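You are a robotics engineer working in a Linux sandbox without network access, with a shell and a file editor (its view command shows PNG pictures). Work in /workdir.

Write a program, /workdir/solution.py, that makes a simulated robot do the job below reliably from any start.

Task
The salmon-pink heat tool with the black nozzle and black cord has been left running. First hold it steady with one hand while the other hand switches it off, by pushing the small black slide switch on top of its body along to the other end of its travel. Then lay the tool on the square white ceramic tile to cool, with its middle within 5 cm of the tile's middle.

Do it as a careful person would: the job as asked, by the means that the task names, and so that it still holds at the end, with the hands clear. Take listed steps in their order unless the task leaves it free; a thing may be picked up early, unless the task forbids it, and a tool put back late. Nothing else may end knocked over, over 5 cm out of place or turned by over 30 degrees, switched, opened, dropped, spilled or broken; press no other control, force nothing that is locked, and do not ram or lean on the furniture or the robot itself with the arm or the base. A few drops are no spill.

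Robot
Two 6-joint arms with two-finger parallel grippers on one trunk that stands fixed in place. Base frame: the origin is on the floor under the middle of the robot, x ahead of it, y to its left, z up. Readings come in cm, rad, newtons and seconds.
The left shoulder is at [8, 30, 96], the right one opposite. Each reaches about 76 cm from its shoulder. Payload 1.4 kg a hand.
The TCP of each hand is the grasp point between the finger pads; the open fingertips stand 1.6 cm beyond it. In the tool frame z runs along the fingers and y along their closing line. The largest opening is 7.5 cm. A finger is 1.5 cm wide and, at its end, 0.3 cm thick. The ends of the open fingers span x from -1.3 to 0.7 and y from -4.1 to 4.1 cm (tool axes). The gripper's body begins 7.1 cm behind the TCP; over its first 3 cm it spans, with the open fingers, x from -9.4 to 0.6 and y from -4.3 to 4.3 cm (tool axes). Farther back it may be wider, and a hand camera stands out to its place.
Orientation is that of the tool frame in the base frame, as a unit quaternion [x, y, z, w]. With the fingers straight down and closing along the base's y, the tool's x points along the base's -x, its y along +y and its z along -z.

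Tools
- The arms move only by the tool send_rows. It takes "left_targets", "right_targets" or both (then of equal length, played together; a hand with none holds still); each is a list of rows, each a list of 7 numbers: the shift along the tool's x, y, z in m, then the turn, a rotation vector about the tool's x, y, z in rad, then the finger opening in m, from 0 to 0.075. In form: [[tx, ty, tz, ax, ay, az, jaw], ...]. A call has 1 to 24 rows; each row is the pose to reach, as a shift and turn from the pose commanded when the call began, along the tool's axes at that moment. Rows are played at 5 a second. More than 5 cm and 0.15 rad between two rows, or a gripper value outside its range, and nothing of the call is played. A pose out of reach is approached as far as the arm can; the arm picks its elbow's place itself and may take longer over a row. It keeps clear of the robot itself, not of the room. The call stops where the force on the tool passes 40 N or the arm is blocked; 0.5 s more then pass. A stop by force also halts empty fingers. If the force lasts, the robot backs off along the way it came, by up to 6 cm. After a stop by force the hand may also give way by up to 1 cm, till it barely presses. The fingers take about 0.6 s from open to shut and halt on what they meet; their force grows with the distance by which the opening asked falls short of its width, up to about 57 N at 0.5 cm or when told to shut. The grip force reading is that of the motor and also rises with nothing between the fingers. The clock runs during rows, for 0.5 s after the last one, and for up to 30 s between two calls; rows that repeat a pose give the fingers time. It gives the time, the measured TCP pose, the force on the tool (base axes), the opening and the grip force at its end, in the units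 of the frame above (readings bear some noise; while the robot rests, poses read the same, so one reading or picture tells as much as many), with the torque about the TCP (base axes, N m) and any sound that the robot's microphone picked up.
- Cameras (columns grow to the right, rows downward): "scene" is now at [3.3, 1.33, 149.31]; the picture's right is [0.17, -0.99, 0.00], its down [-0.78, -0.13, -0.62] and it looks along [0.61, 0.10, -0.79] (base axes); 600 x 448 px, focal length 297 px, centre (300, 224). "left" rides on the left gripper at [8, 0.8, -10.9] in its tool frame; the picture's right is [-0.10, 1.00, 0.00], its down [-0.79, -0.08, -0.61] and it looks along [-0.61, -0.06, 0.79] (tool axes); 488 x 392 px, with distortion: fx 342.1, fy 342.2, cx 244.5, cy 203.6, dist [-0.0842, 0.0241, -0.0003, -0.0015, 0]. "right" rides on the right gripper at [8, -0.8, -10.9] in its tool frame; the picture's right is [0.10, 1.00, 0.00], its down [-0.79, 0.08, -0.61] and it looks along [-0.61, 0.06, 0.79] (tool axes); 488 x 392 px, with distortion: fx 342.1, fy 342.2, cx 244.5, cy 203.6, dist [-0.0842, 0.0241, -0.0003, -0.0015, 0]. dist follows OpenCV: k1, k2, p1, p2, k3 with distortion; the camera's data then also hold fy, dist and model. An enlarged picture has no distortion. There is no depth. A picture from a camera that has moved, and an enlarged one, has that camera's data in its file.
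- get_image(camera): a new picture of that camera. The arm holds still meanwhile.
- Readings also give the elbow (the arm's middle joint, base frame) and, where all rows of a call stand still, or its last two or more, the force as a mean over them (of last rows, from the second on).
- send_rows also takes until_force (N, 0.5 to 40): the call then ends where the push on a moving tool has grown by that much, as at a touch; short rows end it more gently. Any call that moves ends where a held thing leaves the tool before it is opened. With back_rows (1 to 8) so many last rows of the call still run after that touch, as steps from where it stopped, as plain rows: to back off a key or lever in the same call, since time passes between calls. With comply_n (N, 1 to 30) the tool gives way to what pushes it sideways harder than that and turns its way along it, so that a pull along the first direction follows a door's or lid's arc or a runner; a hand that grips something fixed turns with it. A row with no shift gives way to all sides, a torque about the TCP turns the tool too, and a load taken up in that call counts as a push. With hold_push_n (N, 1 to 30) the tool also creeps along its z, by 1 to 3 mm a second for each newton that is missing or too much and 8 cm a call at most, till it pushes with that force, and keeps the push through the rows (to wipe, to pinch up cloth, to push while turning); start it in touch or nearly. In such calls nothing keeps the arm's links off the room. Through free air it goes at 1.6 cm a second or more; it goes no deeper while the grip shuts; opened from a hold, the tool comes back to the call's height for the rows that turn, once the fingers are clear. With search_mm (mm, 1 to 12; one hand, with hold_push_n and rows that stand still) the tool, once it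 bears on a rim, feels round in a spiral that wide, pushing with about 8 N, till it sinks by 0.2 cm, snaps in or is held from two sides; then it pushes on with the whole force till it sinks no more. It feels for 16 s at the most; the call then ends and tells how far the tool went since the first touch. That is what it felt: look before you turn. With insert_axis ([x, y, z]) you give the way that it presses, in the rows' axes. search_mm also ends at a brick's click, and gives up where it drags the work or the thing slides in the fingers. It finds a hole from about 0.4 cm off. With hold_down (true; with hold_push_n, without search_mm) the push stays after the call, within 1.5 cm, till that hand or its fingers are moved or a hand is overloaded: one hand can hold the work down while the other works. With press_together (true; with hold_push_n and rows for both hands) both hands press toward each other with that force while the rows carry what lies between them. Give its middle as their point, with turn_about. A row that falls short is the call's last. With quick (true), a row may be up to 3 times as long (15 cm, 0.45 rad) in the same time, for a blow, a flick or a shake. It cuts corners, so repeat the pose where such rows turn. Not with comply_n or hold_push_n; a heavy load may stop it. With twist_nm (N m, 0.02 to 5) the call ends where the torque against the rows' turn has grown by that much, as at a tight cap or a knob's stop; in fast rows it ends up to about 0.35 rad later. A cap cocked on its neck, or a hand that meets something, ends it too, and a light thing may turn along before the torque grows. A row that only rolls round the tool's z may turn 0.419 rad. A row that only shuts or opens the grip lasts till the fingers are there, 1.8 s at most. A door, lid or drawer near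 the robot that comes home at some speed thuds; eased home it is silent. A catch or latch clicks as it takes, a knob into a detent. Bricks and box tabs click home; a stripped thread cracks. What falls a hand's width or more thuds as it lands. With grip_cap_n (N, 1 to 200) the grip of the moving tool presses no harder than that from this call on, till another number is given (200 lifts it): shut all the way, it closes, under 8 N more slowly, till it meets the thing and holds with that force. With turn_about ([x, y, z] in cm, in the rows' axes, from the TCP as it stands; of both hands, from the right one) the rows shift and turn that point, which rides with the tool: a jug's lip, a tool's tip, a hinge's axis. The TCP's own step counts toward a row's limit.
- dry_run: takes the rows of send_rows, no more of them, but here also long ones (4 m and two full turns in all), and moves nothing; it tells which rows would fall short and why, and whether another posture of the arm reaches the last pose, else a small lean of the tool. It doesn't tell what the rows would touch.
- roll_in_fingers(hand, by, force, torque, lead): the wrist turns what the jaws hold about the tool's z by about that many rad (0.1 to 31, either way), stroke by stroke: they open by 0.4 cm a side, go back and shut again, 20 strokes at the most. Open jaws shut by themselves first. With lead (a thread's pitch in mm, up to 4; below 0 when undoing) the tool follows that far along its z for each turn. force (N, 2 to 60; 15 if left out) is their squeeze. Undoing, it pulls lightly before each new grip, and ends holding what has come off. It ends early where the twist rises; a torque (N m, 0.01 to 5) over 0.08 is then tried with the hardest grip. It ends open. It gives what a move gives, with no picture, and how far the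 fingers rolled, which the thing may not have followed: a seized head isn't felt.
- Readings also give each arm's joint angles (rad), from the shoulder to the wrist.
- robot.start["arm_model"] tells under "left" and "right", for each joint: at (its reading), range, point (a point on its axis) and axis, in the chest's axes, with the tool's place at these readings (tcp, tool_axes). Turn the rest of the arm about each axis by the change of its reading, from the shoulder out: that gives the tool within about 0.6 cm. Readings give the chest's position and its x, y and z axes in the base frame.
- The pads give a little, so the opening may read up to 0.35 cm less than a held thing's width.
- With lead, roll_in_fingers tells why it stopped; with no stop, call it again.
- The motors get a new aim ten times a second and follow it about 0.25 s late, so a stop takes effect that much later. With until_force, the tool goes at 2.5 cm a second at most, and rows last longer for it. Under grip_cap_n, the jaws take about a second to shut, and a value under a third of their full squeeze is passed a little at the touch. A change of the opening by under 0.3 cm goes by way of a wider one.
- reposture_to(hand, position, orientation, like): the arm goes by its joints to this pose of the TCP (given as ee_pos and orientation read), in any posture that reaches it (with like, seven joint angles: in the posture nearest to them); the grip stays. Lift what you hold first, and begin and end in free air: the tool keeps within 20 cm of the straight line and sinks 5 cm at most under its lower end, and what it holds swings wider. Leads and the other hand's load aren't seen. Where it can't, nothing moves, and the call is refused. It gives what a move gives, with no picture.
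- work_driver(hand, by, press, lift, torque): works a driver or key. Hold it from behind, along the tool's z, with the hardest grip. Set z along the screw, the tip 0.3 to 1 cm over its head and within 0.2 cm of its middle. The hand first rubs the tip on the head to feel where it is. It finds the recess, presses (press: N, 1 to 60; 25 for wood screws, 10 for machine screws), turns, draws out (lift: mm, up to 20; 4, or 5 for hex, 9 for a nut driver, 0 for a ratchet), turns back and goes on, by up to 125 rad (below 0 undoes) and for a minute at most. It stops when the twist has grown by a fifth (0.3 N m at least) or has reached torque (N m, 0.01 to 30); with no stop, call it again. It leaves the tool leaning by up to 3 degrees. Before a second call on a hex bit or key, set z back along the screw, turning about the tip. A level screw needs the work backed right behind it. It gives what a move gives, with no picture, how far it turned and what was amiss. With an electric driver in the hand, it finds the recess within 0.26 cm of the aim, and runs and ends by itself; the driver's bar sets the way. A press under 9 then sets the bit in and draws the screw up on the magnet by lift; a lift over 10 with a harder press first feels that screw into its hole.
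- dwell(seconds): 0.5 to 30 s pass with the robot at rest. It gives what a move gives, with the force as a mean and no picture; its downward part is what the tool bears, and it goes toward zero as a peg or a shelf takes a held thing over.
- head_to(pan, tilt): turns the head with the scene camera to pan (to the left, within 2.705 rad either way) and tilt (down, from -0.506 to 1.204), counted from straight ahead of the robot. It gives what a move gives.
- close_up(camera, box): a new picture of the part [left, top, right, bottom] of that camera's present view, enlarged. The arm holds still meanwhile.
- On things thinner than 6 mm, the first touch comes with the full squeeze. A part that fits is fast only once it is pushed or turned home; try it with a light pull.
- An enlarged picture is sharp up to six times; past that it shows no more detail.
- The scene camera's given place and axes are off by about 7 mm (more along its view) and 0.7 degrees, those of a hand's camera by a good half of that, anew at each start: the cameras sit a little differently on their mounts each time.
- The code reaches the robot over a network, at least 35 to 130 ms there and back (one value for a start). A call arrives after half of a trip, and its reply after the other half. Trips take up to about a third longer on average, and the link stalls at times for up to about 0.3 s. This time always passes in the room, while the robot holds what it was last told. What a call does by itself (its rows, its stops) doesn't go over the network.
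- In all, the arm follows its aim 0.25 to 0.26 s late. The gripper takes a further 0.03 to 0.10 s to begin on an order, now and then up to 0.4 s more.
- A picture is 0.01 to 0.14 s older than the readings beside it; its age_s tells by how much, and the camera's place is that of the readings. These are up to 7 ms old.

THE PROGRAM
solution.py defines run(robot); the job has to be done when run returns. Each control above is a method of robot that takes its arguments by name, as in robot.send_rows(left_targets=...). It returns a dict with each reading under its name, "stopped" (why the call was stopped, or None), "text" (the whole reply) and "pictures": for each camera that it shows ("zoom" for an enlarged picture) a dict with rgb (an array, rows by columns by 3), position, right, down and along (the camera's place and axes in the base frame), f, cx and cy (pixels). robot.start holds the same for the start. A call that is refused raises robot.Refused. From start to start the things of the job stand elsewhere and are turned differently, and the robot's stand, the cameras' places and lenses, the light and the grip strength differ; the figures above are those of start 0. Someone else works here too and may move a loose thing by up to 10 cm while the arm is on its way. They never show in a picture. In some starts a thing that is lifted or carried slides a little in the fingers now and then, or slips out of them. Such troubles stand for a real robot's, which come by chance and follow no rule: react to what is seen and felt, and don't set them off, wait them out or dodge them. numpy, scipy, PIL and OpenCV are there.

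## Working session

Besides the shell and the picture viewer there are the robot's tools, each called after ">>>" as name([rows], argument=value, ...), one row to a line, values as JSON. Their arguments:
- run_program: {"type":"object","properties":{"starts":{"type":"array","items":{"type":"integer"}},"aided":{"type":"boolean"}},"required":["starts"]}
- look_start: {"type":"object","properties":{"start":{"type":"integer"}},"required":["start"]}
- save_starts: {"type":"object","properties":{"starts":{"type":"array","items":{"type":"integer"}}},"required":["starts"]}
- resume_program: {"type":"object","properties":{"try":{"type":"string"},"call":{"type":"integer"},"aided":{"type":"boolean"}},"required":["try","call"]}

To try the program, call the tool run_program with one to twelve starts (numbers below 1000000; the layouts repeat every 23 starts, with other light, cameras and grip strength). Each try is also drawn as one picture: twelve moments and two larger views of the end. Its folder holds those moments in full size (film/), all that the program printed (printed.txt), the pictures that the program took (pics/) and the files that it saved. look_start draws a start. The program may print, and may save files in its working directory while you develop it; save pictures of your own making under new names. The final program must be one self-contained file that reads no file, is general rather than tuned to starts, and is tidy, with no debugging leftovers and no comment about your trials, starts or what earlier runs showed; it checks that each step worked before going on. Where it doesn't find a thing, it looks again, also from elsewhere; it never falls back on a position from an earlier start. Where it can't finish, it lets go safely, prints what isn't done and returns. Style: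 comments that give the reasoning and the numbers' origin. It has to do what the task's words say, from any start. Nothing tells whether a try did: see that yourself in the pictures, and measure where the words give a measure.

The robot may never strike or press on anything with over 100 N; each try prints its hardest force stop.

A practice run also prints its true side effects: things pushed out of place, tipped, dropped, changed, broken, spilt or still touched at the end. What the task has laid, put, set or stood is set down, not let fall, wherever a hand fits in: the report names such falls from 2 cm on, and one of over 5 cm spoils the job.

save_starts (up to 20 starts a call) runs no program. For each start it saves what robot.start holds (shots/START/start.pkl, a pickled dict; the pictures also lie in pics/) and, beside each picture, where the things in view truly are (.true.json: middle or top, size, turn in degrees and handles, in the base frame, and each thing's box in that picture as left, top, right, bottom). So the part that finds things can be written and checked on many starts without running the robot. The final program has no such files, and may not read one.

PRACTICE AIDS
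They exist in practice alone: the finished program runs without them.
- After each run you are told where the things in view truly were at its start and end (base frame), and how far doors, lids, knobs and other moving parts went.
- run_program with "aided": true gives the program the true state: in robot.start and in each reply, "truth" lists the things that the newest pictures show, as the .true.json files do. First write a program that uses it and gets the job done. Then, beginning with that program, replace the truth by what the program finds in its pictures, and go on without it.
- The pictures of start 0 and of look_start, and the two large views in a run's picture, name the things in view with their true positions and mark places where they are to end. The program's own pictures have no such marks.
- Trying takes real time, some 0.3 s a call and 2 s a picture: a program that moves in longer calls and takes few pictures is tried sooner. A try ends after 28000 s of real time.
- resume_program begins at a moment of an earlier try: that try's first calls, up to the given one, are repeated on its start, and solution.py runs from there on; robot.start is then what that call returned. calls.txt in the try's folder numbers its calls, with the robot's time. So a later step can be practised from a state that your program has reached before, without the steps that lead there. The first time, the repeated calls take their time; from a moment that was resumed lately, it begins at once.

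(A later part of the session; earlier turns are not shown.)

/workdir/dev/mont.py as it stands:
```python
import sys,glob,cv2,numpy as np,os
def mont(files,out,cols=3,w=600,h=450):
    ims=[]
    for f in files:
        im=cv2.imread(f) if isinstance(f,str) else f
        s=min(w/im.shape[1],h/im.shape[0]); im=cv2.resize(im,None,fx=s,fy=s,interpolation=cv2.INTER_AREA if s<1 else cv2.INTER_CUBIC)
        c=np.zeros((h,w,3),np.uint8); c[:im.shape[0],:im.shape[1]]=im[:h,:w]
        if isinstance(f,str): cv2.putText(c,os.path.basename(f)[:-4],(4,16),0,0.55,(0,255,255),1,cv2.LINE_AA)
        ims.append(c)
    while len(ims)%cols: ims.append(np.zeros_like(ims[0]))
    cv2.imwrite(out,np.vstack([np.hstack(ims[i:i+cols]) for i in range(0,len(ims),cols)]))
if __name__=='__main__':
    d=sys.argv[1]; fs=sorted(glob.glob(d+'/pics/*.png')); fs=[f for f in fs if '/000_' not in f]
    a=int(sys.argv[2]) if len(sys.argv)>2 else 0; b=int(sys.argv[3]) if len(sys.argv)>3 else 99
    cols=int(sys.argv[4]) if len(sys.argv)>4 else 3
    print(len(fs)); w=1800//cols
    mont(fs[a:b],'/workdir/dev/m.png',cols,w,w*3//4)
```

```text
truly, at the start (base frame, cm): craft heat tool middle [59.8, 17.2, 78.4], turned 31.0 degrees; drying tile top [48.1, -11.4, 76.7], turned -120.0 degrees; ceramic drying tile middle [48.1, -11.4, 76.3], turned -120.0 degrees; printed box card middle [59.3, 38.0, 76.2], turned -108.0 degrees; pale paper offcut middle [63.2, 33.8, 76.0], its own corners [[63.2, 35.7, 76.0], [62.3, 32.6, 76.0], [63.3, 32.2, 76.0], [63.9, 34.8, 76.0]], 100% lying open; kraft paper offcut middle [64.0, 34.0, 76.0], its own corners [[63.4, 35.8, 76.0], [62.9, 32.5, 76.0], [64.8, 32.1, 76.0], [65.1, 35.6, 76.0]], 100% lying open; white paper sliver middle [64.4, 36.1, 76.2], its own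 corners [[63.7, 36.5, 76.3], [63.4, 36.2, 76.3], [65.2, 35.5, 76.2], [65.3, 36.0, 76.2]], 100% lying open; kraft paper offcut middle [64.4, 37.5, 76.2], its own corners [[63.5, 38.3, 76.2], [63.7, 37.5, 76.2], [65.2, 36.1, 76.2], [65.2, 37.9, 76.2]], 100% lying open; red painted card middle [72.7, 36.7, 77.0], turned -4.0 degrees; dyed paper sheet middle [74.4, 32.3, 77.0], its own corners [[68.9, 33.5, 76.5], [70.5, 28.4, 76.5], [80.0, 31.2, 77.6], [78.2, 36.1, 77.5]], 100% lying open; wide paper strip middle [71.8, 45.2, 76.2], its own corners [[63.6, 48.1, 76.2], [63.1, 45.0, 76.2], [80.3, 42.4, 76.2], [80.2, 45.4, 76.2]], 100% lying open; dyed paper strip middle [74.6, 47.0, 76.2], its own corners [[76.7, 51.1, 76.2], [71.1, 43.9, 76.2], [72.6, 42.8, 76.2], [78.0, 50.2, 76.2]], 100% lying open; glue bottle middle [71.6, 53.5, 78.1], turned 143.0 degrees; red tape runner middle [81.9, 32.0, 76.6], turned -90.0 degrees; grey craft mat middle [70.0, 60.0, 76.1], turned -90.0 degrees
truly, at the end (base frame, cm): craft heat tool middle [59.8, 17.2, 78.4], turned 31.0 degrees; heat tool switch middle [60.6, 17.6, 81.2], slid to 0.9 (shut 0.0, open 0.9); drying tile top [48.1, -11.4, 76.7], turned -120.0 degrees; pale paper offcut middle [63.2, 33.8, 76.0], its own corners [[63.2, 35.7, 76.0], [62.3, 32.6, 76.0], [63.3, 32.2, 76.0], [63.9, 34.8, 76.0]], 100% lying open; kraft paper offcut middle [64.0, 34.0, 76.0], its own corners [[63.4, 35.8, 76.0], [62.9, 32.5, 76.0], [64.8, 32.1, 76.0], [65.1, 35.6, 76.0]], 100% lying open; white paper sliver middle [64.4, 36.1, 76.2], its own corners [[63.7, 36.5, 76.3], [63.4, 36.2, 76.3], [65.2, 35.5, 76.2], [65.3, 36.0, 76.2]], 100% lying open; printed box card middle [59.3, 38.0, 76.2], turned -108.0 degrees; kraft paper offcut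 middle [64.4, 37.5, 76.2], its own corners [[63.5, 38.3, 76.2], [63.7, 37.5, 76.2], [65.2, 36.1, 76.2], [65.2, 37.9, 76.2]], 100% lying open; dyed paper sheet middle [74.4, 32.3, 77.0], its own corners [[68.9, 33.5, 76.5], [70.5, 28.4, 76.5], [80.0, 31.2, 77.6], [78.2, 36.1, 77.5]], 100% lying open; red painted card middle [72.7, 36.7, 77.0], turned -4.0 degrees; ceramic drying tile middle [48.1, -11.4, 76.3], turned -120.0 degrees; red tape runner middle [81.9, 32.0, 76.6], turned -90.0 degrees; dyed paper strip middle [68.9, 44.4, 76.5], its own corners [[65.6, 42.4, 76.7], [66.6, 40.9, 76.9], [72.3, 46.5, 76.2], [72.3, 46.5, 76.2]], 100% lying open; black fineliner pen middle [85.1, 32.7, 76.6], turned -118.0 degrees; wide paper strip middle [71.8, 45.2, 76.2], its own corners [[63.6, 48.1, 76.2], [63.1, 45.0, 76.2], [80.3, 42.4, 76.2], [80.2, 45.4, 76.2]], 100% lying open; white paint marker middle [84.6, 36.4, 76.8], turned -92.0 degrees
truly, parts that move: heat tool switch slides from 0 (shut) to 9 (open) mm: 9 at the start, 9 to 9 on the way, 9 at the end
False 25 -5 2
2.4 left tgt [60.28 17.82 89.61] err [0.19 0.1  0.45] rot [-0.3 -0.6 -0. ] F [6.6, -1.4, 2.2] w 7.5 0.1 q [0.236, 1.04, 0.0, 0.593, 1.121, 1.81, 0.75] []
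3.6 left tgt [59.48 17.52 83.41] err [-0.19  0.15 -0.95] rot [ 0.   1.1 -0.2] F [13.5, -2.4, 0.2] w 7.5 0.0 q [0.246, 1.007, 0.0, 0.956, 0.824, 1.813, 0.759] []

start 10: the program ran to its end; ended at 5 s after 6 calls; force stops 0; side effects: none; picture: runs/006_start10/film.png
truly, at the start (base frame, cm): craft heat tool middle [45.3, 1.3, 78.4], turned -95.0 degrees; drying tile top [59.0, -14.6, 76.7], turned 168.0 degrees; printed box card middle [54.3, 33.0, 76.2], turned -108.0 degrees; pale paper offcut middle [58.2, 28.8, 76.0], its own corners [[58.2, 30.7, 76.0], [57.3, 27.6, 76.0], [58.3, 27.2, 76.0], [58.9, 29.8, 76.0]], 100% lying open; kraft paper offcut middle [59.0, 29.0, 76.0], its own corners [[58.4, 30.8, 76.0], [57.9, 27.5, 76.0], [59.8, 27.1, 76.0], [60.1, 30.6, 76.0]], 100% lying open; white paper sliver middle [59.4, 31.1, 76.2], its own corners [[58.7, 31.5, 76.3], [58.4, 31.2, 76.3], [60.2, 30.5, 76.2], [60.3, 31.0, 76.2]], 100% lying open; kraft paper offcut middle [59.4, 32.5, 76.2], its own corners [[58.5, 33.3, 76.2], [58.7, 32.5, 76.2], [60.2, 31.1, 76.2], [60.2, 32.9, 76.2]], 100% lying open; ceramic drying tile middle [59.0, -14.6, 76.3], turned 168.0 degrees; dyed paper strip middle [63.9, 39.4, 76.5], its own corners [[60.6, 37.4, 76.7], [61.6, 35.9, 76.9], [67.3, 41.5, 76.2], [67.3, 41.5, 76.2]], 100% lying open; red painted card middle [67.7, 31.7, 77.0], turned -4.0 degrees; wide paper strip middle [66.8, 40.2, 76.2], its own corners [[58.6, 43.1, 76.2], [58.1, 40.0, 76.2], [75.3, 37.4, 76.2], [75.2, 40.4, 76.2]], 100% lying open; dyed paper sheet middle [69.4, 27.3, 77.0], its own corners [[63.9, 28.5, 76.5], [65.5, 23.4, 76.5], [75.0, 26.2, 77.6], [73.2, 31.1, 77.5]], 100% lying open; dyed paper strip middle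 [69.6, 42.0, 76.2], its own corners [[71.7, 46.1, 76.2], [66.1, 38.9, 76.2], [67.6, 37.8, 76.2], [73.0, 45.2, 76.2]], 100% lying open; glue bottle middle [66.6, 48.5, 78.1], turned 143.0 degrees; grey craft mat middle [65.0, 55.0, 76.1], turned -90.0 degrees; blue marker middle [77.2, 34.7, 76.8], turned -86.0 degrees
truly, at the end (base frame, cm): craft heat tool middle [45.3, 1.3, 78.4], turned -95.0 degrees; heat tool switch middle [45.3, 0.4, 81.2], slid to 0.9 (shut 0.0, open 0.9); drying tile top [59.0, -14.6, 76.7], turned 168.0 degrees; ceramic drying tile middle [59.0, -14.6, 76.3], turned 168.0 degrees; pale paper offcut middle [58.2, 28.8, 76.0], its own corners [[58.2, 30.7, 76.0], [57.3, 27.6, 76.0], [58.3, 27.2, 76.0], [58.9, 29.8, 76.0]], 100% lying open; kraft paper offcut middle [59.0, 29.0, 76.0], its own corners [[58.4, 30.8, 76.0], [57.9, 27.5, 76.0], [59.8, 27.1, 76.0], [60.1, 30.6, 76.0]], 100% lying open; printed box card middle [54.3, 33.0, 76.2], turned -108.0 degrees; heat tool cord middle [80.4, -7.1, 78.0]; dyed paper sheet middle [69.4, 27.3, 77.0], its own corners [[63.9, 28.5, 76.5], [65.5, 23.4, 76.5], [75.0, 26.2, 77.6], [73.2, 31.1, 77.5]], 100% lying open; red painted card middle [67.7, 31.7, 77.0], turned -4.0 degrees; red tape runner middle [76.9, 27.0, 76.6], turned -90.0 degrees; black fineliner pen middle [80.1, 27.7, 76.6], turned -118.0 degrees
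truly, parts that move: heat tool switch slides from 0 (shut) to 9 (open) mm: 9 at the start, 9 to 9 on the way, 9 at the end
False 15 0 2
3.5 left tgt [4.519e+01 8.000e-02 8.980e+01] err [-0.14  0.3   0.33] rot [-0.1 -0.3  0.5] F [-10.9, 7.7, -2.2] w 7.51 0.1 q [0.649, 0.899, 0.0, 0.826, 1.269, 1.354, -0.984] []
4.7 left tgt [45.24  0.6  83.73] err [-0.02 -0.16  0.73] rot [-0.3 -0.8  0.4] F [0.7, 0.1, 2.8] w 7.51 0.0 q [0.646, 0.902, 0.0, 1.044, 1.04, 1.354, -0.99] []

start 12: the program ran to its end; ended at 3 s after 6 calls; force stops 0; side effects: none; picture: runs/006_start12/film.png
truly, at the start (base frame, cm): craft heat tool middle [57.0, 24.3, 78.4], turned -18.0 degrees; heat tool switch middle [57.8, 24.0, 81.2], slid to 0.9 (shut 0.0, open 0.9); drying tile top [67.8, -3.3, 76.7], turned -13.0 degrees; printed box card middle [59.3, 43.0, 76.2], turned -108.0 degrees; pale paper offcut middle [63.2, 38.8, 76.0], its own corners [[63.2, 40.7, 76.0], [62.3, 37.6, 76.0], [63.3, 37.2, 76.0], [63.9, 39.8, 76.0]], 100% lying open; kraft paper offcut middle [64.0, 39.0, 76.0], its own corners [[63.4, 40.8, 76.0], [62.9, 37.5, 76.0], [64.8, 37.1, 76.0], [65.1, 40.6, 76.0]], 100% lying open; red painted card middle [72.7, 41.7, 77.0], turned -4.0 degrees; dyed paper sheet middle [74.4, 37.3, 77.0], its own corners [[68.9, 38.5, 76.5], [70.5, 33.4, 76.5], [80.0, 36.2, 77.6], [78.2, 41.1, 77.5]], 100% lying open; paper triangle middle [65.3, 56.6, 76.2], its own corners [[64.5, 57.0, 76.2], [64.9, 55.3, 76.2], [64.9, 55.3, 76.2], [66.4, 57.5, 76.2]], 100% lying open; wide paper strip middle [71.8, 50.2, 76.2], its own corners [[63.6, 53.1, 76.2], [63.1, 50.0, 76.2], [80.3, 47.4, 76.2], [80.2, 50.4, 76.2]], 100% lying open; ceramic drying tile middle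 [67.8, -3.3, 76.3], turned -13.0 degrees; red tape runner middle [81.9, 37.0, 76.6], turned -90.0 degrees
truly, at the end (base frame, cm): craft heat tool middle [57.0, 24.3, 78.4], turned -18.0 degrees; heat tool switch middle [57.8, 24.0, 81.2], slid to 0.9 (shut 0.0, open 0.9); drying tile top [67.8, -3.3, 76.7], turned -13.0 degrees; pale paper offcut middle [63.2, 38.8, 76.0], its own corners [[63.2, 40.7, 76.0], [62.3, 37.6, 76.0], [63.3, 37.2, 76.0], [63.9, 39.8, 76.0]], 100% lying open; kraft paper offcut middle [64.0, 39.0, 76.0], its own corners [[63.4, 40.8, 76.0], [62.9, 37.5, 76.0], [64.8, 37.1, 76.0], [65.1, 40.6, 76.0]], 100% lying open; printed box card middle [59.3, 43.0, 76.2], turned -108.0 degrees; dyed paper sheet middle [74.4, 37.3, 77.0], its own corners [[68.9, 38.5, 76.5], [70.5, 33.4, 76.5], [80.0, 36.2, 77.6], [78.2, 41.1, 77.5]], 100% lying open; red painted card middle [72.7, 41.7, 77.0], turned -4.0 degrees; red tape runner middle [81.9, 37.0, 76.6], turned -90.0 degrees; chipboard offcut middle [81.1, 40.8, 76.2], turned -3.0 degrees; ceramic drying tile middle [67.8, -3.3, 76.3], turned -13.0 degrees; black fineliner pen middle [85.1, 37.7, 76.6], turned -118.0 degrees; white paint marker middle [84.6, 41.4, 76.8], turned -92.0 degrees; narrow paper strip middle [88.0, 39.5, 76.0], its own corners [[87.7, 40.2, 76.0], [85.5, 38.1, 76.0], [91.2, 39.9, 76.0], [91.0, 40.6, 76.0]], 100% lying open; paper lettuce leaf middle [86.7, 43.4, 76.2], its own corners [[83.1, 43.9, 76.4], [82.6, 42.6, 76.5], [89.7, 42.6, 76.0], [89.4, 44.6, 76.0]], 100% lying open; white marker cap middle [90.0, 41.3, 76.6], turned -92.0 degrees
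truly, parts that move: heat tool switch slides from 0 (shut) to 9 (open) mm: 9 at the start, 9 to 9 on the way, 9 at the end
False 20 0 2
2.1 left tgt [57.93 24.   89.72] err [-0.02  0.18  0.4 ] rot [ 0.3 -0.2  0.4] F [-9.8, 0.9, -1.9] w 7.5 0.1 q [0.106, 0.922, 0.0, 0.799, 1.075, 1.506, -0.19] []
3.3 left tgt [57.28 24.21 83.6 ] err [0.12 0.07 0.25] rot [ 0.2 -0.4  0.4] F [3.3, -0.4, 2.0] w 7.5 0.1 q [0.106, 0.902, 0.0, 1.084, 0.805, 1.506, -0.19] []

start 14: the program ran to its end; ended at 3 s after 6 calls; force stops 0; side effects: none; picture: runs/006_start14/film.png
truly, at the start (base frame, cm): craft heat tool middle [46.2, 14.7, 78.4], turned 166.0 degrees; heat tool switch middle [45.4, 14.9, 81.2], slid to 0.9 (shut 0.0, open 0.9); drying tile top [52.0, -8.9, 76.7], turned 166.0 degrees; printed box card middle [54.3, 33.0, 76.2], turned -108.0 degrees; pale paper offcut middle [58.2, 28.8, 76.0], its own corners [[58.2, 30.7, 76.0], [57.3, 27.6, 76.0], [58.3, 27.2, 76.0], [58.9, 29.8, 76.0]], 100% lying open; kraft paper offcut middle [59.0, 29.0, 76.0], its own corners [[58.4, 30.8, 76.0], [57.9, 27.5, 76.0], [59.8, 27.1, 76.0], [60.1, 30.6, 76.0]], 100% lying open; white paper sliver middle [59.4, 31.1, 76.2], its own corners [[58.7, 31.5, 76.3], [58.4, 31.2, 76.3], [60.2, 30.5, 76.2], [60.3, 31.0, 76.2]], 100% lying open; kraft paper offcut middle [59.4, 32.5, 76.2], its own corners [[58.5, 33.3, 76.2], [58.7, 32.5, 76.2], [60.2, 31.1, 76.2], [60.2, 32.9, 76.2]], 100% lying open; ceramic drying tile middle [52.0, -8.9, 76.3], turned 166.0 degrees; dyed paper strip middle [63.9, 39.4, 76.5], its own corners [[60.6, 37.4, 76.7], [61.6, 35.9, 76.9], [67.3, 41.5, 76.2], [67.3, 41.5, 76.2]], 100% lying open; red painted card middle [67.7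, 31.7, 77.0], turned -4.0 degrees; wide paper strip middle [66.8, 40.2, 76.2], its own corners [[58.6, 43.1, 76.2], [58.1, 40.0, 76.2], [75.3, 37.4, 76.2], [75.2, 40.4, 76.2]], 100% lying open; dyed paper sheet middle [69.4, 27.3, 77.0], its own corners [[63.9, 28.5, 76.5], [65.5, 23.4, 76.5], [75.0, 26.2, 77.6], [73.2, 31.1, 77.5]], 100% lying open; glue bottle middle [66.6, 48.5, 78.1], turned 143.0 degrees; grey craft mat middle [65.0, 55.0, 76.1], turned -90.0 degrees; blue marker middle [77.2, 34.7, 76.8], turned -86.0 degrees
truly, at the end (base frame, cm): craft heat tool middle [46.2, 14.7, 78.4], turned 166.0 degrees; heat tool switch middle [45.4, 14.9, 81.2], slid to 0.9 (shut 0.0, open 0.9); drying tile top [52.0, -8.9, 76.7], turned 166.0 degrees; pale paper offcut middle [58.2, 28.8, 76.0], its own corners [[58.2, 30.7, 76.0], [57.3, 27.6, 76.0], [58.3, 27.2, 76.0], [58.9, 29.8, 76.0]], 100% lying open; printed box card middle [54.3, 33.0, 76.2], turned -108.0 degrees; kraft paper offcut middle [59.0, 29.0, 76.0], its own corners [[58.4, 30.8, 76.0], [57.9, 27.5, 76.0], [59.8, 27.1, 76.0], [60.1, 30.6, 76.0]], 100% lying open; white paper sliver middle [59.4, 31.1, 76.2], its own corners [[58.7, 31.5, 76.3], [58.4, 31.2, 76.3], [60.2, 30.5, 76.2], [60.3, 31.0, 76.2]], 100% lying open; kraft paper offcut middle [59.4, 32.5, 76.2], its own corners [[58.5, 33.3, 76.2], [58.7, 32.5, 76.2], [60.2, 31.1, 76.2], [60.2, 32.9, 76.2]], 100% lying open; ceramic drying tile middle [52.0, -8.9, 76.3], turned 166.0 degrees; dyed paper sheet middle [69.4, 27.3, 77.0], its own corners [[63.9, 28.5, 76.5], [65.5, 23.4, 76.5], [75.0, 26.2, 77.6], [73.2, 31.1, 77.5]], 100% lying open; red painted card middle [67.7, 31.7, 77.0], turned -4.0 degrees; heat tool cord middle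 [73.5, 8.3, 81.5]; wide paper strip middle [66.8, 40.2, 76.2], its own corners [[58.6, 43.1, 76.2], [58.1, 40.0, 76.2], [75.3, 37.4, 76.2], [75.2, 40.4, 76.2]], 100% lying open; red tape runner middle [76.9, 27.0, 76.6], turned -90.0 degrees; black fineliner pen middle [80.1, 27.7, 76.6], turned -118.0 degrees; blue marker middle [77.2, 34.7, 76.8], turned -86.0 degrees
truly, parts that move: heat tool switch slides from 0 (shut) to 9 (open) mm: 9 at the start, 9 to 9 on the way, 9 at the end
True 15 0 2
2.0 left tgt [43.51 15.37 89.8 ] err [-0.21  0.16  0.05] rot [-0.1  0.2  0.1] F [-6.0, 3.7, -1.9] w 7.5 0.1 q [0.368, 0.452, 0.0, 1.581, 0.853, 1.599, 0.122] []
3.2 left tgt [43.   15.5  83.73] err [ 0.28 -0.15  0.49] rot [-0.6 -0.4  0.2] F [0.8, 0.9, 2.4] w 7.5 0.0 q [0.372, 0.51, 0.0, 1.731, 0.63, 1.599, 0.127] []

start 15: the program ran to its end; ended at 4 s after 6 calls; force stops 0; side effects: none; picture: runs/006_start15/film.png
truly, at the start (base frame, cm): craft heat tool middle [53.3, 13.8, 78.4], turned -173.0 degrees; heat tool switch middle [52.4, 13.7, 81.2], slid to 0.9 (shut 0.0, open 0.9); drying tile top [67.5, -8.2, 76.7], turned -170.0 degrees; printed box card middle [59.3, 33.0, 76.2], turned -108.0 degrees; pale paper offcut middle [63.2, 28.8, 76.0], its own corners [[63.2, 30.7, 76.0], [62.3, 27.6, 76.0], [63.3, 27.2, 76.0], [63.9, 29.8, 76.0]], 100% lying open; kraft paper offcut middle [64.0, 29.0, 76.0], its own corners [[63.4, 30.8, 76.0], [62.9, 27.5, 76.0], [64.8, 27.1, 76.0], [65.1, 30.6, 76.0]], 100% lying open; white paper sliver middle [64.4, 31.1, 76.2], its own corners [[63.7, 31.5, 76.3], [63.4, 31.2, 76.3], [65.2, 30.5, 76.2], [65.3, 31.0, 76.2]], 100% lying open; kraft paper offcut middle [64.4, 32.5, 76.2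], its own corners [[63.5, 33.3, 76.2], [63.7, 32.5, 76.2], [65.2, 31.1, 76.2], [65.2, 32.9, 76.2]], 100% lying open; dyed paper strip middle [68.9, 39.4, 76.5], its own corners [[65.6, 37.4, 76.7], [66.6, 35.9, 76.9], [72.3, 41.5, 76.2], [72.3, 41.5, 76.2]], 100% lying open; red painted card middle [72.7, 31.7, 77.0], turned -4.0 degrees; dyed paper strip middle [70.9, 42.1, 76.3], its own corners [[65.6, 40.4, 76.2], [66.2, 39.2, 76.3], [76.1, 43.5, 76.4], [75.7, 45.1, 76.3]], 100% lying open; wide paper strip middle [71.8, 40.2, 76.2], its own corners [[63.6, 43.1, 76.2], [63.1, 40.0, 76.2], [80.3, 37.4, 76.2], [80.2, 40.4, 76.2]], 100% lying open; dyed paper strip middle [72.3, 41.6, 76.3], its own corners [[74.0, 44.9, 76.2], [69.2, 39.3, 76.5], [70.4, 38.1, 76.5], [75.4, 44.0, 76.2]], 100% lying open; dyed paper sheet middle [74.4, 27.3, 77.0], its own corners [[68.9, 28.5, 76.5], [70.5, 23.4, 76.5], [80.0, 26.2, 77.6], [78.2, 31.1, 77.5]], 100% lying open; ceramic drying tile middle [67.5, -8.2, 76.3], turned -170.0 degrees; dyed paper strip middle [74.6, 42.0, 76.2], its own corners [[76.7, 46.1, 76.2], [71.1, 38.9, 76.2], [72.6, 37.8, 76.2], [78.0, 45.2, 76.2]], 100% lying open
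truly, at the end (base frame, cm): craft heat tool middle [53.3, 13.8, 78.4], turned -173.0 degrees; heat tool switch middle [52.4, 13.7, 81.2], slid to 0.9 (shut 0.0, open 0.9); drying tile top [67.5, -8.2, 76.7], turned -170.0 degrees; pale paper offcut middle [63.2, 28.8, 76.0], its own corners [[63.2, 30.7, 76.0], [62.3, 27.6, 76.0], [63.3, 27.2, 76.0], [63.9, 29.8, 76.0]], 100% lying open; kraft paper offcut middle [64.0, 29.0, 76.0], its own corners [[63.4, 30.8, 76.0], [62.9, 27.5, 76.0], [64.8, 27.1, 76.0], [65.1, 30.6, 76.0]], 100% lying open; printed box card middle [59.3, 33.0, 76.2], turned -108.0 degrees; white paper sliver middle [64.4, 31.1, 76.2], its own corners [[63.7, 31.5, 76.3], [63.4, 31.2, 76.3], [65.2, 30.5, 76.2], [65.3, 31.0, 76.2]], 100% lying open; kraft paper offcut middle [64.4, 32.5, 76.2], its own corners [[63.5, 33.3, 76.2], [63.7, 32.5, 76.2], [65.2, 31.1, 76.2], [65.2, 32.9, 76.2]], 100% lying open; ceramic drying tile middle [67.5, -8.2, 76.3], turned -170.0 degrees; dyed paper sheet middle [74.4, 27.3, 77.0], its own corners [[68.9, 28.5, 76.5], [70.5, 23.4, 76.5], [80.0, 26.2, 77.6], [78.2, 31.1, 77.5]], 100% lying open; red painted card middle [72.7, 31.7, 77.0], turned -4.0 degrees; heat tool cord middle [79.9, 4.9, 78.6]; dyed paper strip middle [68.9, 39.4, 76.5], its own corners [[65.6, 37.4, 76.7], [66.6, 35.9, 76.9], [72.3, 41.5, 76.2], [72.3, 41.5, 76.2]], 100% lying open; red tape runner middle [81.9, 27.0, 76.6], turned -90.0 degrees; wide paper strip middle [71.8, 40.2, 76.2], its own corners [[63.6, 43.1, 76.2], [63.1, 40.0, 76.2], [80.3, 37.4, 76.2], [80.2, 40.4, 76.2]], 100% lying open; dyed paper strip middle [70.9, 42.1, 76.3], its own corners [[65.6, 40.4, 76.2], [66.2, 39.2, 76.3], [76.1, 43.5, 76.4], [75.7, 45.1,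 76.3]], 100% lying open
truly, parts that move: heat tool switch slides from 0 (shut) to 9 (open) mm: 9 at the start, 9 to 9 on the way, 9 at the end
True 15 0 2
2.3 left tgt [50.54 13.46 89.8 ] err [-0.1   0.19  0.33] rot [-0.2 -0.1 -0.5] F [-11.6, 4.5, -1.8] w 7.51 0.0 q [0.353, 0.766, 0.0, 1.065, 1.073, 1.684, 0.452] []
3.6 left tgt [50.03 13.4  83.73] err [ 0.25 -0.03  0.66] rot [-0.4 -0.6 -0.5] F [5.3, -1.0, 1.2] w 7.51 0.1 q [0.36, 0.789, 0.0, 1.257, 0.852, 1.686, 0.459] []

start 16: the program ran to its end; ended at 4 s after 6 calls; force stops 0; side effects: none; picture: runs/006_start16/film.png
truly, at the start (base frame, cm): craft heat tool middle [56.1, 25.0, 78.4], turned -45.0 degrees; heat tool switch middle [56.7, 24.4, 81.2], slid to 0.9 (shut 0.0, open 0.9); drying tile top [66.9, 3.5, 76.7], turned 149.0 degrees; printed box card middle [59.3, 43.0, 76.2], turned -108.0 degrees; pale paper offcut middle [63.2, 38.8, 76.0], its own corners [[63.2, 40.7, 76.0], [62.3, 37.6, 76.0], [63.3, 37.2, 76.0], [63.9, 39.8, 76.0]], 100% lying open; kraft paper offcut middle [64.0, 39.0, 76.0], its own corners [[63.4, 40.8, 76.0], [62.9, 37.5, 76.0], [64.8, 37.1, 76.0], [65.1, 40.6, 76.0]], 100% lying open; red painted card middle [72.7, 41.7, 77.0], turned -4.0 degrees; dyed paper sheet middle [74.4, 37.3, 77.0], its own corners [[68.9, 38.5, 76.5], [70.5, 33.4, 76.5], [80.0, 36.2, 77.6], [78.2, 41.1, 77.5]], 100% lying open; wide paper strip middle [71.8, 50.2, 76.2], its own corners [[63.6, 53.1, 76.2], [63.1, 50.0, 76.2], [80.3, 47.4, 76.2], [80.2, 50.4, 76.2]], 100% lying open; ceramic drying tile middle [66.9, 3.5, 76.3], turned 149.0 degrees; dyed paper strip middle [70.9, 52.1, 76.3], its own corners [[65.6, 50.4, 76.2], [66.2, 49.2, 76.3],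 [76.1, 53.5, 76.4], [75.7, 55.1, 76.3]], 100% lying open; red tape runner middle [81.9, 37.0, 76.6], turned -90.0 degrees; glue bottle middle [71.6, 58.5, 78.1], turned 143.0 degrees
truly, at the end (base frame, cm): craft heat tool middle [56.1, 25.0, 78.4], turned -45.0 degrees; heat tool switch middle [56.7, 24.4, 81.2], slid to 0.9 (shut 0.0, open 0.9); drying tile top [66.9, 3.5, 76.7], turned 149.0 degrees; printed box card middle [59.3, 43.0, 76.2], turned -108.0 degrees; dyed paper sheet middle [74.4, 37.3, 77.0], its own corners [[68.9, 38.5, 76.5], [70.5, 33.4, 76.5], [80.0, 36.2, 77.6], [78.2, 41.1, 77.5]], 100% lying open; red painted card middle [72.7, 41.7, 77.0], turned -4.0 degrees; ceramic drying tile middle [66.9, 3.5, 76.3], turned 149.0 degrees; red tape runner middle [81.9, 37.0, 76.6], turned -90.0 degrees; chipboard offcut middle [81.1, 40.8, 76.2], turned -3.0 degrees; black fineliner pen middle [85.1, 37.7, 76.6], turned -118.0 degrees; glue bottle middle [71.6, 58.5, 78.1], turned 143.0 degrees; bent metal straw middle [80.3, 59.3, 91.3], turned -70.0 degrees; tall drinking tumbler middle [81.3, 58.3, 86.2], turned -70.0 degrees; heat tool cord middle [97.1, 15.8, 77.6]; grey craft mat middle [70.0, 65.0, 76.1], turned -90.0 degrees; clear tumbler lid middle [81.3, 58.3, 96.0], turned -70.0 degrees
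truly, parts that move: heat tool switch slides from 0 (shut) to 9 (open) mm: 9 at the start, 9 to 9 on the way, 9 at the end
False 15 0 2
2.4 left tgt [56.97 24.13 89.8 ] err [0.4  0.19 0.92] rot [ 0.3 -2.1  0.8] F [-13.1, 1.6, -1.0] w 7.49 0.3 q [0.112, 1.031, 0.0, 0.559, 1.309, 1.419, -0.646] []
3.7 left tgt [56.6  24.5  83.73] err [ 0.24 -0.03 -0.35] rot [ 0.6 -0.   0.5] F [9.5, 0.1, 1.2] w 7.49 0.1 q [0.11, 1.018, 0.0, 0.873, 1.044, 1.419, -0.651] []

start 19: the program ran to its end; ended at 5 s after 6 calls; force stops 0; side effects: none; picture: runs/006_start19/film.png
truly, at the start (base frame, cm): craft heat tool middle [61.4, 15.9, 78.4], turned -79.0 degrees; drying tile top [57.3, -7.5, 76.7], turned 141.0 degrees; printed box card middle [59.3, 38.0, 76.2], turned -108.0 degrees; pale paper offcut middle [63.2, 33.8, 76.0], its own corners [[63.2, 35.7, 76.0], [62.3, 32.6, 76.0], [63.3, 32.2, 76.0], [63.9, 34.8, 76.0]], 100% lying open; kraft paper offcut middle [64.0, 34.0, 76.0], its own corners [[63.4, 35.8, 76.0], [62.9, 32.5, 76.0], [64.8, 32.1, 76.0], [65.1, 35.6, 76.0]], 100% lying open; white paper sliver middle [64.4, 36.1, 76.2], its own corners [[63.7, 36.5, 76.3], [63.4, 36.2, 76.3], [65.2, 35.5, 76.2], [65.3, 36.0, 76.2]], 100% lying open; kraft paper offcut middle [64.4, 37.5, 76.2], its own corners [[63.5, 38.3, 76.2], [63.7, 37.5, 76.2], [65.2, 36.1, 76.2], [65.2, 37.9, 76.2]], 100% lying open; ceramic drying tile middle [57.3, -7.5, 76.3], turned 141.0 degrees; red painted card middle [72.7, 36.7, 77.0], turned -4.0 degrees; dyed paper sheet middle [74.4, 32.3, 77.0], its own corners [[68.9, 33.5, 76.5], [70.5, 28.4, 76.5], [80.0, 31.2, 77.6], [78.2, 36.1, 77.5]], 100% lying open; wide paper strip middle [71.8, 45.2, 76.2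], its own corners [[63.6, 48.1, 76.2], [63.1, 45.0, 76.2], [80.3, 42.4, 76.2], [80.2, 45.4, 76.2]], 100% lying open; red tape runner middle [81.9, 32.0, 76.6], turned -90.0 degrees; grey craft mat middle [70.0, 60.0, 76.1], turned -90.0 degrees
truly, at the end (base frame, cm): craft heat tool middle [61.4, 15.9, 78.4], turned -79.0 degrees; heat tool switch middle [61.6, 15.0, 81.2], slid to 0.9 (shut 0.0, open 0.9); drying tile top [57.3, -7.5, 76.7], turned 141.0 degrees; dyed paper sheet middle [74.4, 32.3, 77.0], its own corners [[68.9, 33.5, 76.5], [70.5, 28.4, 76.5], [80.0, 31.2, 77.6], [78.2, 36.1, 77.5]], 100% lying open; printed box card middle [59.3, 38.0, 76.2], turned -108.0 degrees; ceramic drying tile middle [57.3, -7.5, 76.3], turned 141.0 degrees; red painted card middle [72.7, 36.7, 77.0], turned -4.0 degrees; red tape runner middle [81.9, 32.0, 76.6], turned -90.0 degrees; chipboard offcut middle [81.1, 35.8, 76.2], turned -3.0 degrees; black fineliner pen middle [85.1, 32.7, 76.6], turned -118.0 degrees; fineliner cap middle [77.6, 41.5, 76.6], turned -49.0 degrees; white paint marker middle [84.6, 36.4, 76.8], turned -92.0 degrees; blue marker middle [82.2, 39.7, 76.8], turned -86.0 degrees; narrow paper strip middle [88.0, 34.5, 76.0], its own corners [[87.7, 35.2, 76.0], [85.5, 33.1, 76.0], [91.2, 34.9, 76.0], [91.0, 35.6, 76.0]], 100% lying open; paper lettuce leaf middle [86.7, 38.4, 76.2], its own corners [[83.1, 38.9, 76.4], [82.6, 37.6, 76.5], [89.7, 37.6, 76.0], [89.4, 39.6, 76.0]], 100% lying open; grey chipboard middle [81.0, 44.7, 76.2], turned -22.0 degrees
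truly, parts that move: heat tool switch slides from 0 (shut) to 9 (open) mm: 9 at the start, 9 to 9 on the way, 9 at the end
False 20 15 2
3.7 left tgt [60.74 14.78 89.61] err [-0.02  0.09  0.44] rot [-0.1 -0.6  0.7] F [-12.3, 3.6, -2.3] w 7.51 0.1 q [0.283, 0.984, 0.0, 0.716, 1.04, 1.384, -1.094] []
5.1 left tgt [60.13 15.36 83.42] err [-0.35  0.01 -1.21] rot [0.6 1.3 0.4] F [10.6, -3.6, -0.6] w 7.51 0.1 q [0.279, 0.99, 0.0, 1.011, 0.777, 1.382, -1.101] []

start 22: the program ran to its end; ended at 4 s after 6 calls; force stops 0; side effects: none; picture: runs/006_start22/film.png
truly, at the start (base frame, cm): craft heat tool middle [64.5, 14.5, 78.5], turned 141.0 degrees; drying tile top [48.2, -9.8, 76.7], turned 169.0 degrees; printed box card middle [59.3, 38.0, 76.2], turned -108.0 degrees; ceramic drying tile middle [48.2, -9.8, 76.3], turned 169.0 degrees; pale paper offcut middle [63.2, 33.8, 76.0], its own corners [[63.2, 35.7, 76.0], [62.3, 32.6, 76.0], [63.3, 32.2, 76.0], [63.9, 34.8, 76.0]], 100% lying open; kraft paper offcut middle [64.0, 34.0, 76.0], its own corners [[63.4, 35.8, 76.0], [62.9, 32.5, 76.0], [64.8, 32.1, 76.0], [65.1, 35.6, 76.0]], 100% lying open; white paper sliver middle [64.4, 36.1, 76.2], its own corners [[63.7, 36.5, 76.3], [63.4, 36.2, 76.3], [65.2, 35.5, 76.2], [65.3, 36.0, 76.2]], 100% lying open; red painted card middle [72.7, 36.7, 77.0], turned -4.0 degrees; paper triangle middle [65.3, 51.6, 76.2], its own corners [[64.5, 52.0, 76.2], [64.9, 50.3, 76.2], [64.9, 50.3, 76.2], [66.4, 52.5, 76.2]], 100% lying open; dyed paper sheet middle [74.4, 32.3, 77.0], its own corners [[68.9, 33.5, 76.5], [70.5, 28.4, 76.5], [80.0, 31.2, 77.6], [78.2, 36.1, 77.5]], 100% lying open; glue bottle middle [71.6, 53.5, 78.1], turned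 143.0 degrees; red tape runner middle [81.9, 32.0, 76.6], turned -90.0 degrees; grey craft mat middle [70.0, 60.0, 76.1], turned -90.0 degrees
truly, at the end (base frame, cm): craft heat tool middle [64.5, 14.5, 78.5], turned 141.0 degrees; heat tool switch middle [63.9, 15.2, 81.2], slid to 0.9 (shut 0.0, open 0.9); drying tile top [48.2, -9.8, 76.7], turned 169.0 degrees; dyed paper sheet middle [74.4, 32.3, 77.0], its own corners [[68.9, 33.5, 76.5], [70.5, 28.4, 76.5], [80.0, 31.2, 77.6], [78.2, 36.1, 77.5]], 100% lying open; printed box card middle [59.3, 38.0, 76.2], turned -108.0 degrees; red painted card middle [72.7, 36.7, 77.0], turned -4.0 degrees; ceramic drying tile middle [48.2, -9.8, 76.3], turned 169.0 degrees; red tape runner middle [81.9, 32.0, 76.6], turned -90.0 degrees; heat tool cord middle [87.2, 13.1, 77.7]; chipboard offcut middle [81.1, 35.8, 76.2], turned -3.0 degrees; black fineliner pen middle [85.1, 32.7, 76.6], turned -118.0 degrees; white paint marker middle [84.6, 36.4, 76.8], turned -92.0 degrees; blue marker middle [82.2, 39.7, 76.8], turned -86.0 degrees; narrow paper strip middle [88.0, 34.5, 76.0], its own corners [[87.7, 35.2, 76.0], [85.5, 33.1, 76.0], [91.2, 34.9, 76.0], [91.0, 35.6, 76.0]], 100% lying open; paper lettuce leaf middle [86.7, 38.4, 76.2], its own corners [[83.1, 38.9, 76.4], [82.6, 37.6, 76.5], [89.7, 37.6, 76.0], [89.4, 39.6, 76.0]], 100% lying open; short marker cap middle [86.3, 40.0, 76.8], turned -86.0 degrees
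truly, parts that move: heat tool switch slides from 0 (shut) to 9 (open) mm: 9 at the start, 9 to 9 on the way, 9 at the end
True 25 -10 2
2.5 left tgt [61.61 16.12 89.67] err [0.17 0.42 0.5 ] rot [ 0.1 -0.5  0.8] F [-13.3, 3.2, -1.7] w 7.5 0.2 q [0.265, 1.065, 0.0, 0.562, 1.04, 1.553, -0.438] []
3.7 left tgt [60.75 16.41 83.46] err [-0.14  0.32 -0.81] rot [0.5 0.8 0.7] F [11.8, -2.8, -0.3] w 7.5 0.0 q [0.267, 1.011, 0.0, 0.96, 0.721, 1.555, -0.438] []

start 27: the program ran to its end; ended at 3 s after 6 calls; force stops 0; side effects: none; picture: runs/006_start27/film.png
truly, at the start (base frame, cm): craft heat tool middle [51.8, 17.1, 78.4], turned -160.0 degrees; drying tile top [44.9, -6.8, 76.7], turned -16.0 degrees; printed box card middle [54.3, 33.0, 76.2], turned -108.0 degrees; pale paper offcut middle [58.2, 28.8, 76.0], its own corners [[58.2, 30.7, 76.0], [57.3, 27.6, 76.0], [58.3, 27.2, 76.0], [58.9, 29.8, 76.0]], 100% lying open; kraft paper offcut middle [59.0, 29.0, 76.0], its own corners [[58.4, 30.8, 76.0], [57.9, 27.5, 76.0], [59.8, 27.1, 76.0], [60.1, 30.6, 76.0]], 100% lying open; white paper sliver middle [59.4, 31.1, 76.2], its own corners [[58.7, 31.5, 76.3], [58.4, 31.2, 76.3], [60.2, 30.5, 76.2], [60.3, 31.0, 76.2]], 100% lying open; kraft paper offcut middle [59.4, 32.5, 76.2], its own corners [[58.5, 33.3, 76.2], [58.7, 32.5, 76.2], [60.2, 31.1, 76.2], [60.2, 32.9, 76.2]], 100% lying open; ceramic drying tile middle [44.9, -6.8, 76.3], turned -16.0 degrees; dyed paper strip middle [63.9, 39.4, 76.5], its own corners [[60.6, 37.4, 76.7], [61.6, 35.9, 76.9], [67.3, 41.5, 76.2], [67.3, 41.5, 76.2]], 100% lying open; red painted card middle [67.7, 31.7, 77.0], turned -4.0 degrees; wide paper strip middle [66.8, 40.2, 76.2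], its own corners [[58.6, 43.1, 76.2], [58.1, 40.0, 76.2], [75.3, 37.4, 76.2], [75.2, 40.4, 76.2]], 100% lying open; dyed paper sheet middle [69.4, 27.3, 77.0], its own corners [[63.9, 28.5, 76.5], [65.5, 23.4, 76.5], [75.0, 26.2, 77.6], [73.2, 31.1, 77.5]], 100% lying open; dyed paper strip middle [67.3, 41.6, 76.3], its own corners [[69.0, 44.9, 76.2], [64.2, 39.3, 76.5], [65.4, 38.1, 76.5], [70.4, 44.0, 76.2]], 100% lying open; dyed paper strip middle [69.6, 42.0, 76.2], its own corners [[71.7, 46.1, 76.2], [66.1, 38.9, 76.2], [67.6, 37.8, 76.2], [73.0, 45.2, 76.2]], 100% lying open; glue bottle middle [66.6, 48.5, 78.1], turned 143.0 degrees; grey craft mat middle [65.0, 55.0, 76.1], turned -90.0 degrees
truly, at the end (base frame, cm): craft heat tool middle [51.8, 17.1, 78.4], turned -160.0 degrees; heat tool switch middle [51.0, 16.8, 81.2], slid to 0.9 (shut 0.0, open 0.9); drying tile top [44.9, -6.8, 76.7], turned -16.0 degrees; pale paper offcut middle [58.2, 28.8, 76.0], its own corners [[58.2, 30.7, 76.0], [57.3, 27.6, 76.0], [58.3, 27.2, 76.0], [58.9, 29.8, 76.0]], 100% lying open; kraft paper offcut middle [59.0, 29.0, 76.0], its own corners [[58.4, 30.8, 76.0], [57.9, 27.5, 76.0], [59.8, 27.1, 76.0], [60.1, 30.6, 76.0]], 100% lying open; printed box card middle [54.3, 33.0, 76.2], turned -108.0 degrees; dyed paper sheet middle [69.4, 27.3, 77.0], its own corners [[63.9, 28.5, 76.5], [65.5, 23.4, 76.5], [75.0, 26.2, 77.6], [73.2, 31.1, 77.5]], 100% lying open; ceramic drying tile middle [44.9, -6.8, 76.3], turned -16.0 degrees; red painted card middle [67.7, 31.7, 77.0], turned -4.0 degrees; wide paper strip middle [66.8, 40.2, 76.2], its own corners [[58.6, 43.1, 76.2], [58.1, 40.0, 76.2], [75.3, 37.4, 76.2], [75.2, 40.4, 76.2]], 100% lying open; red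 tape runner middle [76.9, 27.0, 76.6], turned -90.0 degrees; heat tool cord middle [76.8, 4.5, 78.1]; chipboard offcut middle [76.1, 30.8, 76.2], turned -3.0 degrees; fineliner cap middle [72.6, 36.5, 76.6], turned -49.0 degrees; paper triangle middle [60.3, 46.6, 76.2], its own corners [[59.5, 47.0, 76.2], [59.9, 45.3, 76.2], [59.9, 45.3, 76.2], [61.4, 47.5, 76.2]], 100% lying open; black fineliner pen middle [80.1, 27.7, 76.6], turned -118.0 degrees
truly, parts that move: heat tool switch slides from 0 (shut) to 9 (open) mm: 9 at the start, 9 to 9 on the way, 9 at the end
True 15 0 2
1.9 left tgt [49.19 16.15 89.8 ] err [0.07 0.03 0.29] rot [-0.2 -0.2 -0.3] F [-9.0, 3.9, -1.8] w 7.49 0.0 q [0.309, 0.679, 0.0, 1.213, 1.037, 1.724, 0.637] []
3.1 left tgt [48.7  15.97 83.73] err [0.16 0.05 0.7 ] rot [-0.4 -0.4 -0.3] F [2.7, 0.3, 1.3] w 7.49 0.0 q [0.314, 0.705, 0.0, 1.398, 0.82, 1.724, 0.642] []
```

```bash
cd /workdir; python3 - <<'E'
import sys; sys.path.insert(0,'dev')
from mont import mont
import pickle,cv2,glob
ims=[]
for d in sorted(glob.glob('runs/006_*')):
    log=pickle.load(open(d+'/log.pkl','rb'))
    for e in log:
        if e['tag'] in('tool','tile','hover'):
            im=e['pic']['rgb'][:,:,::-1].copy(); cv2.putText(im,f"{d[9:]} {e['tag']}",(4,30),0,1.1,(0,255,255),2); ims.append(im)
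mont(ims,'dev/m.png',6,300,226)
E
```

```text
(no output)
```

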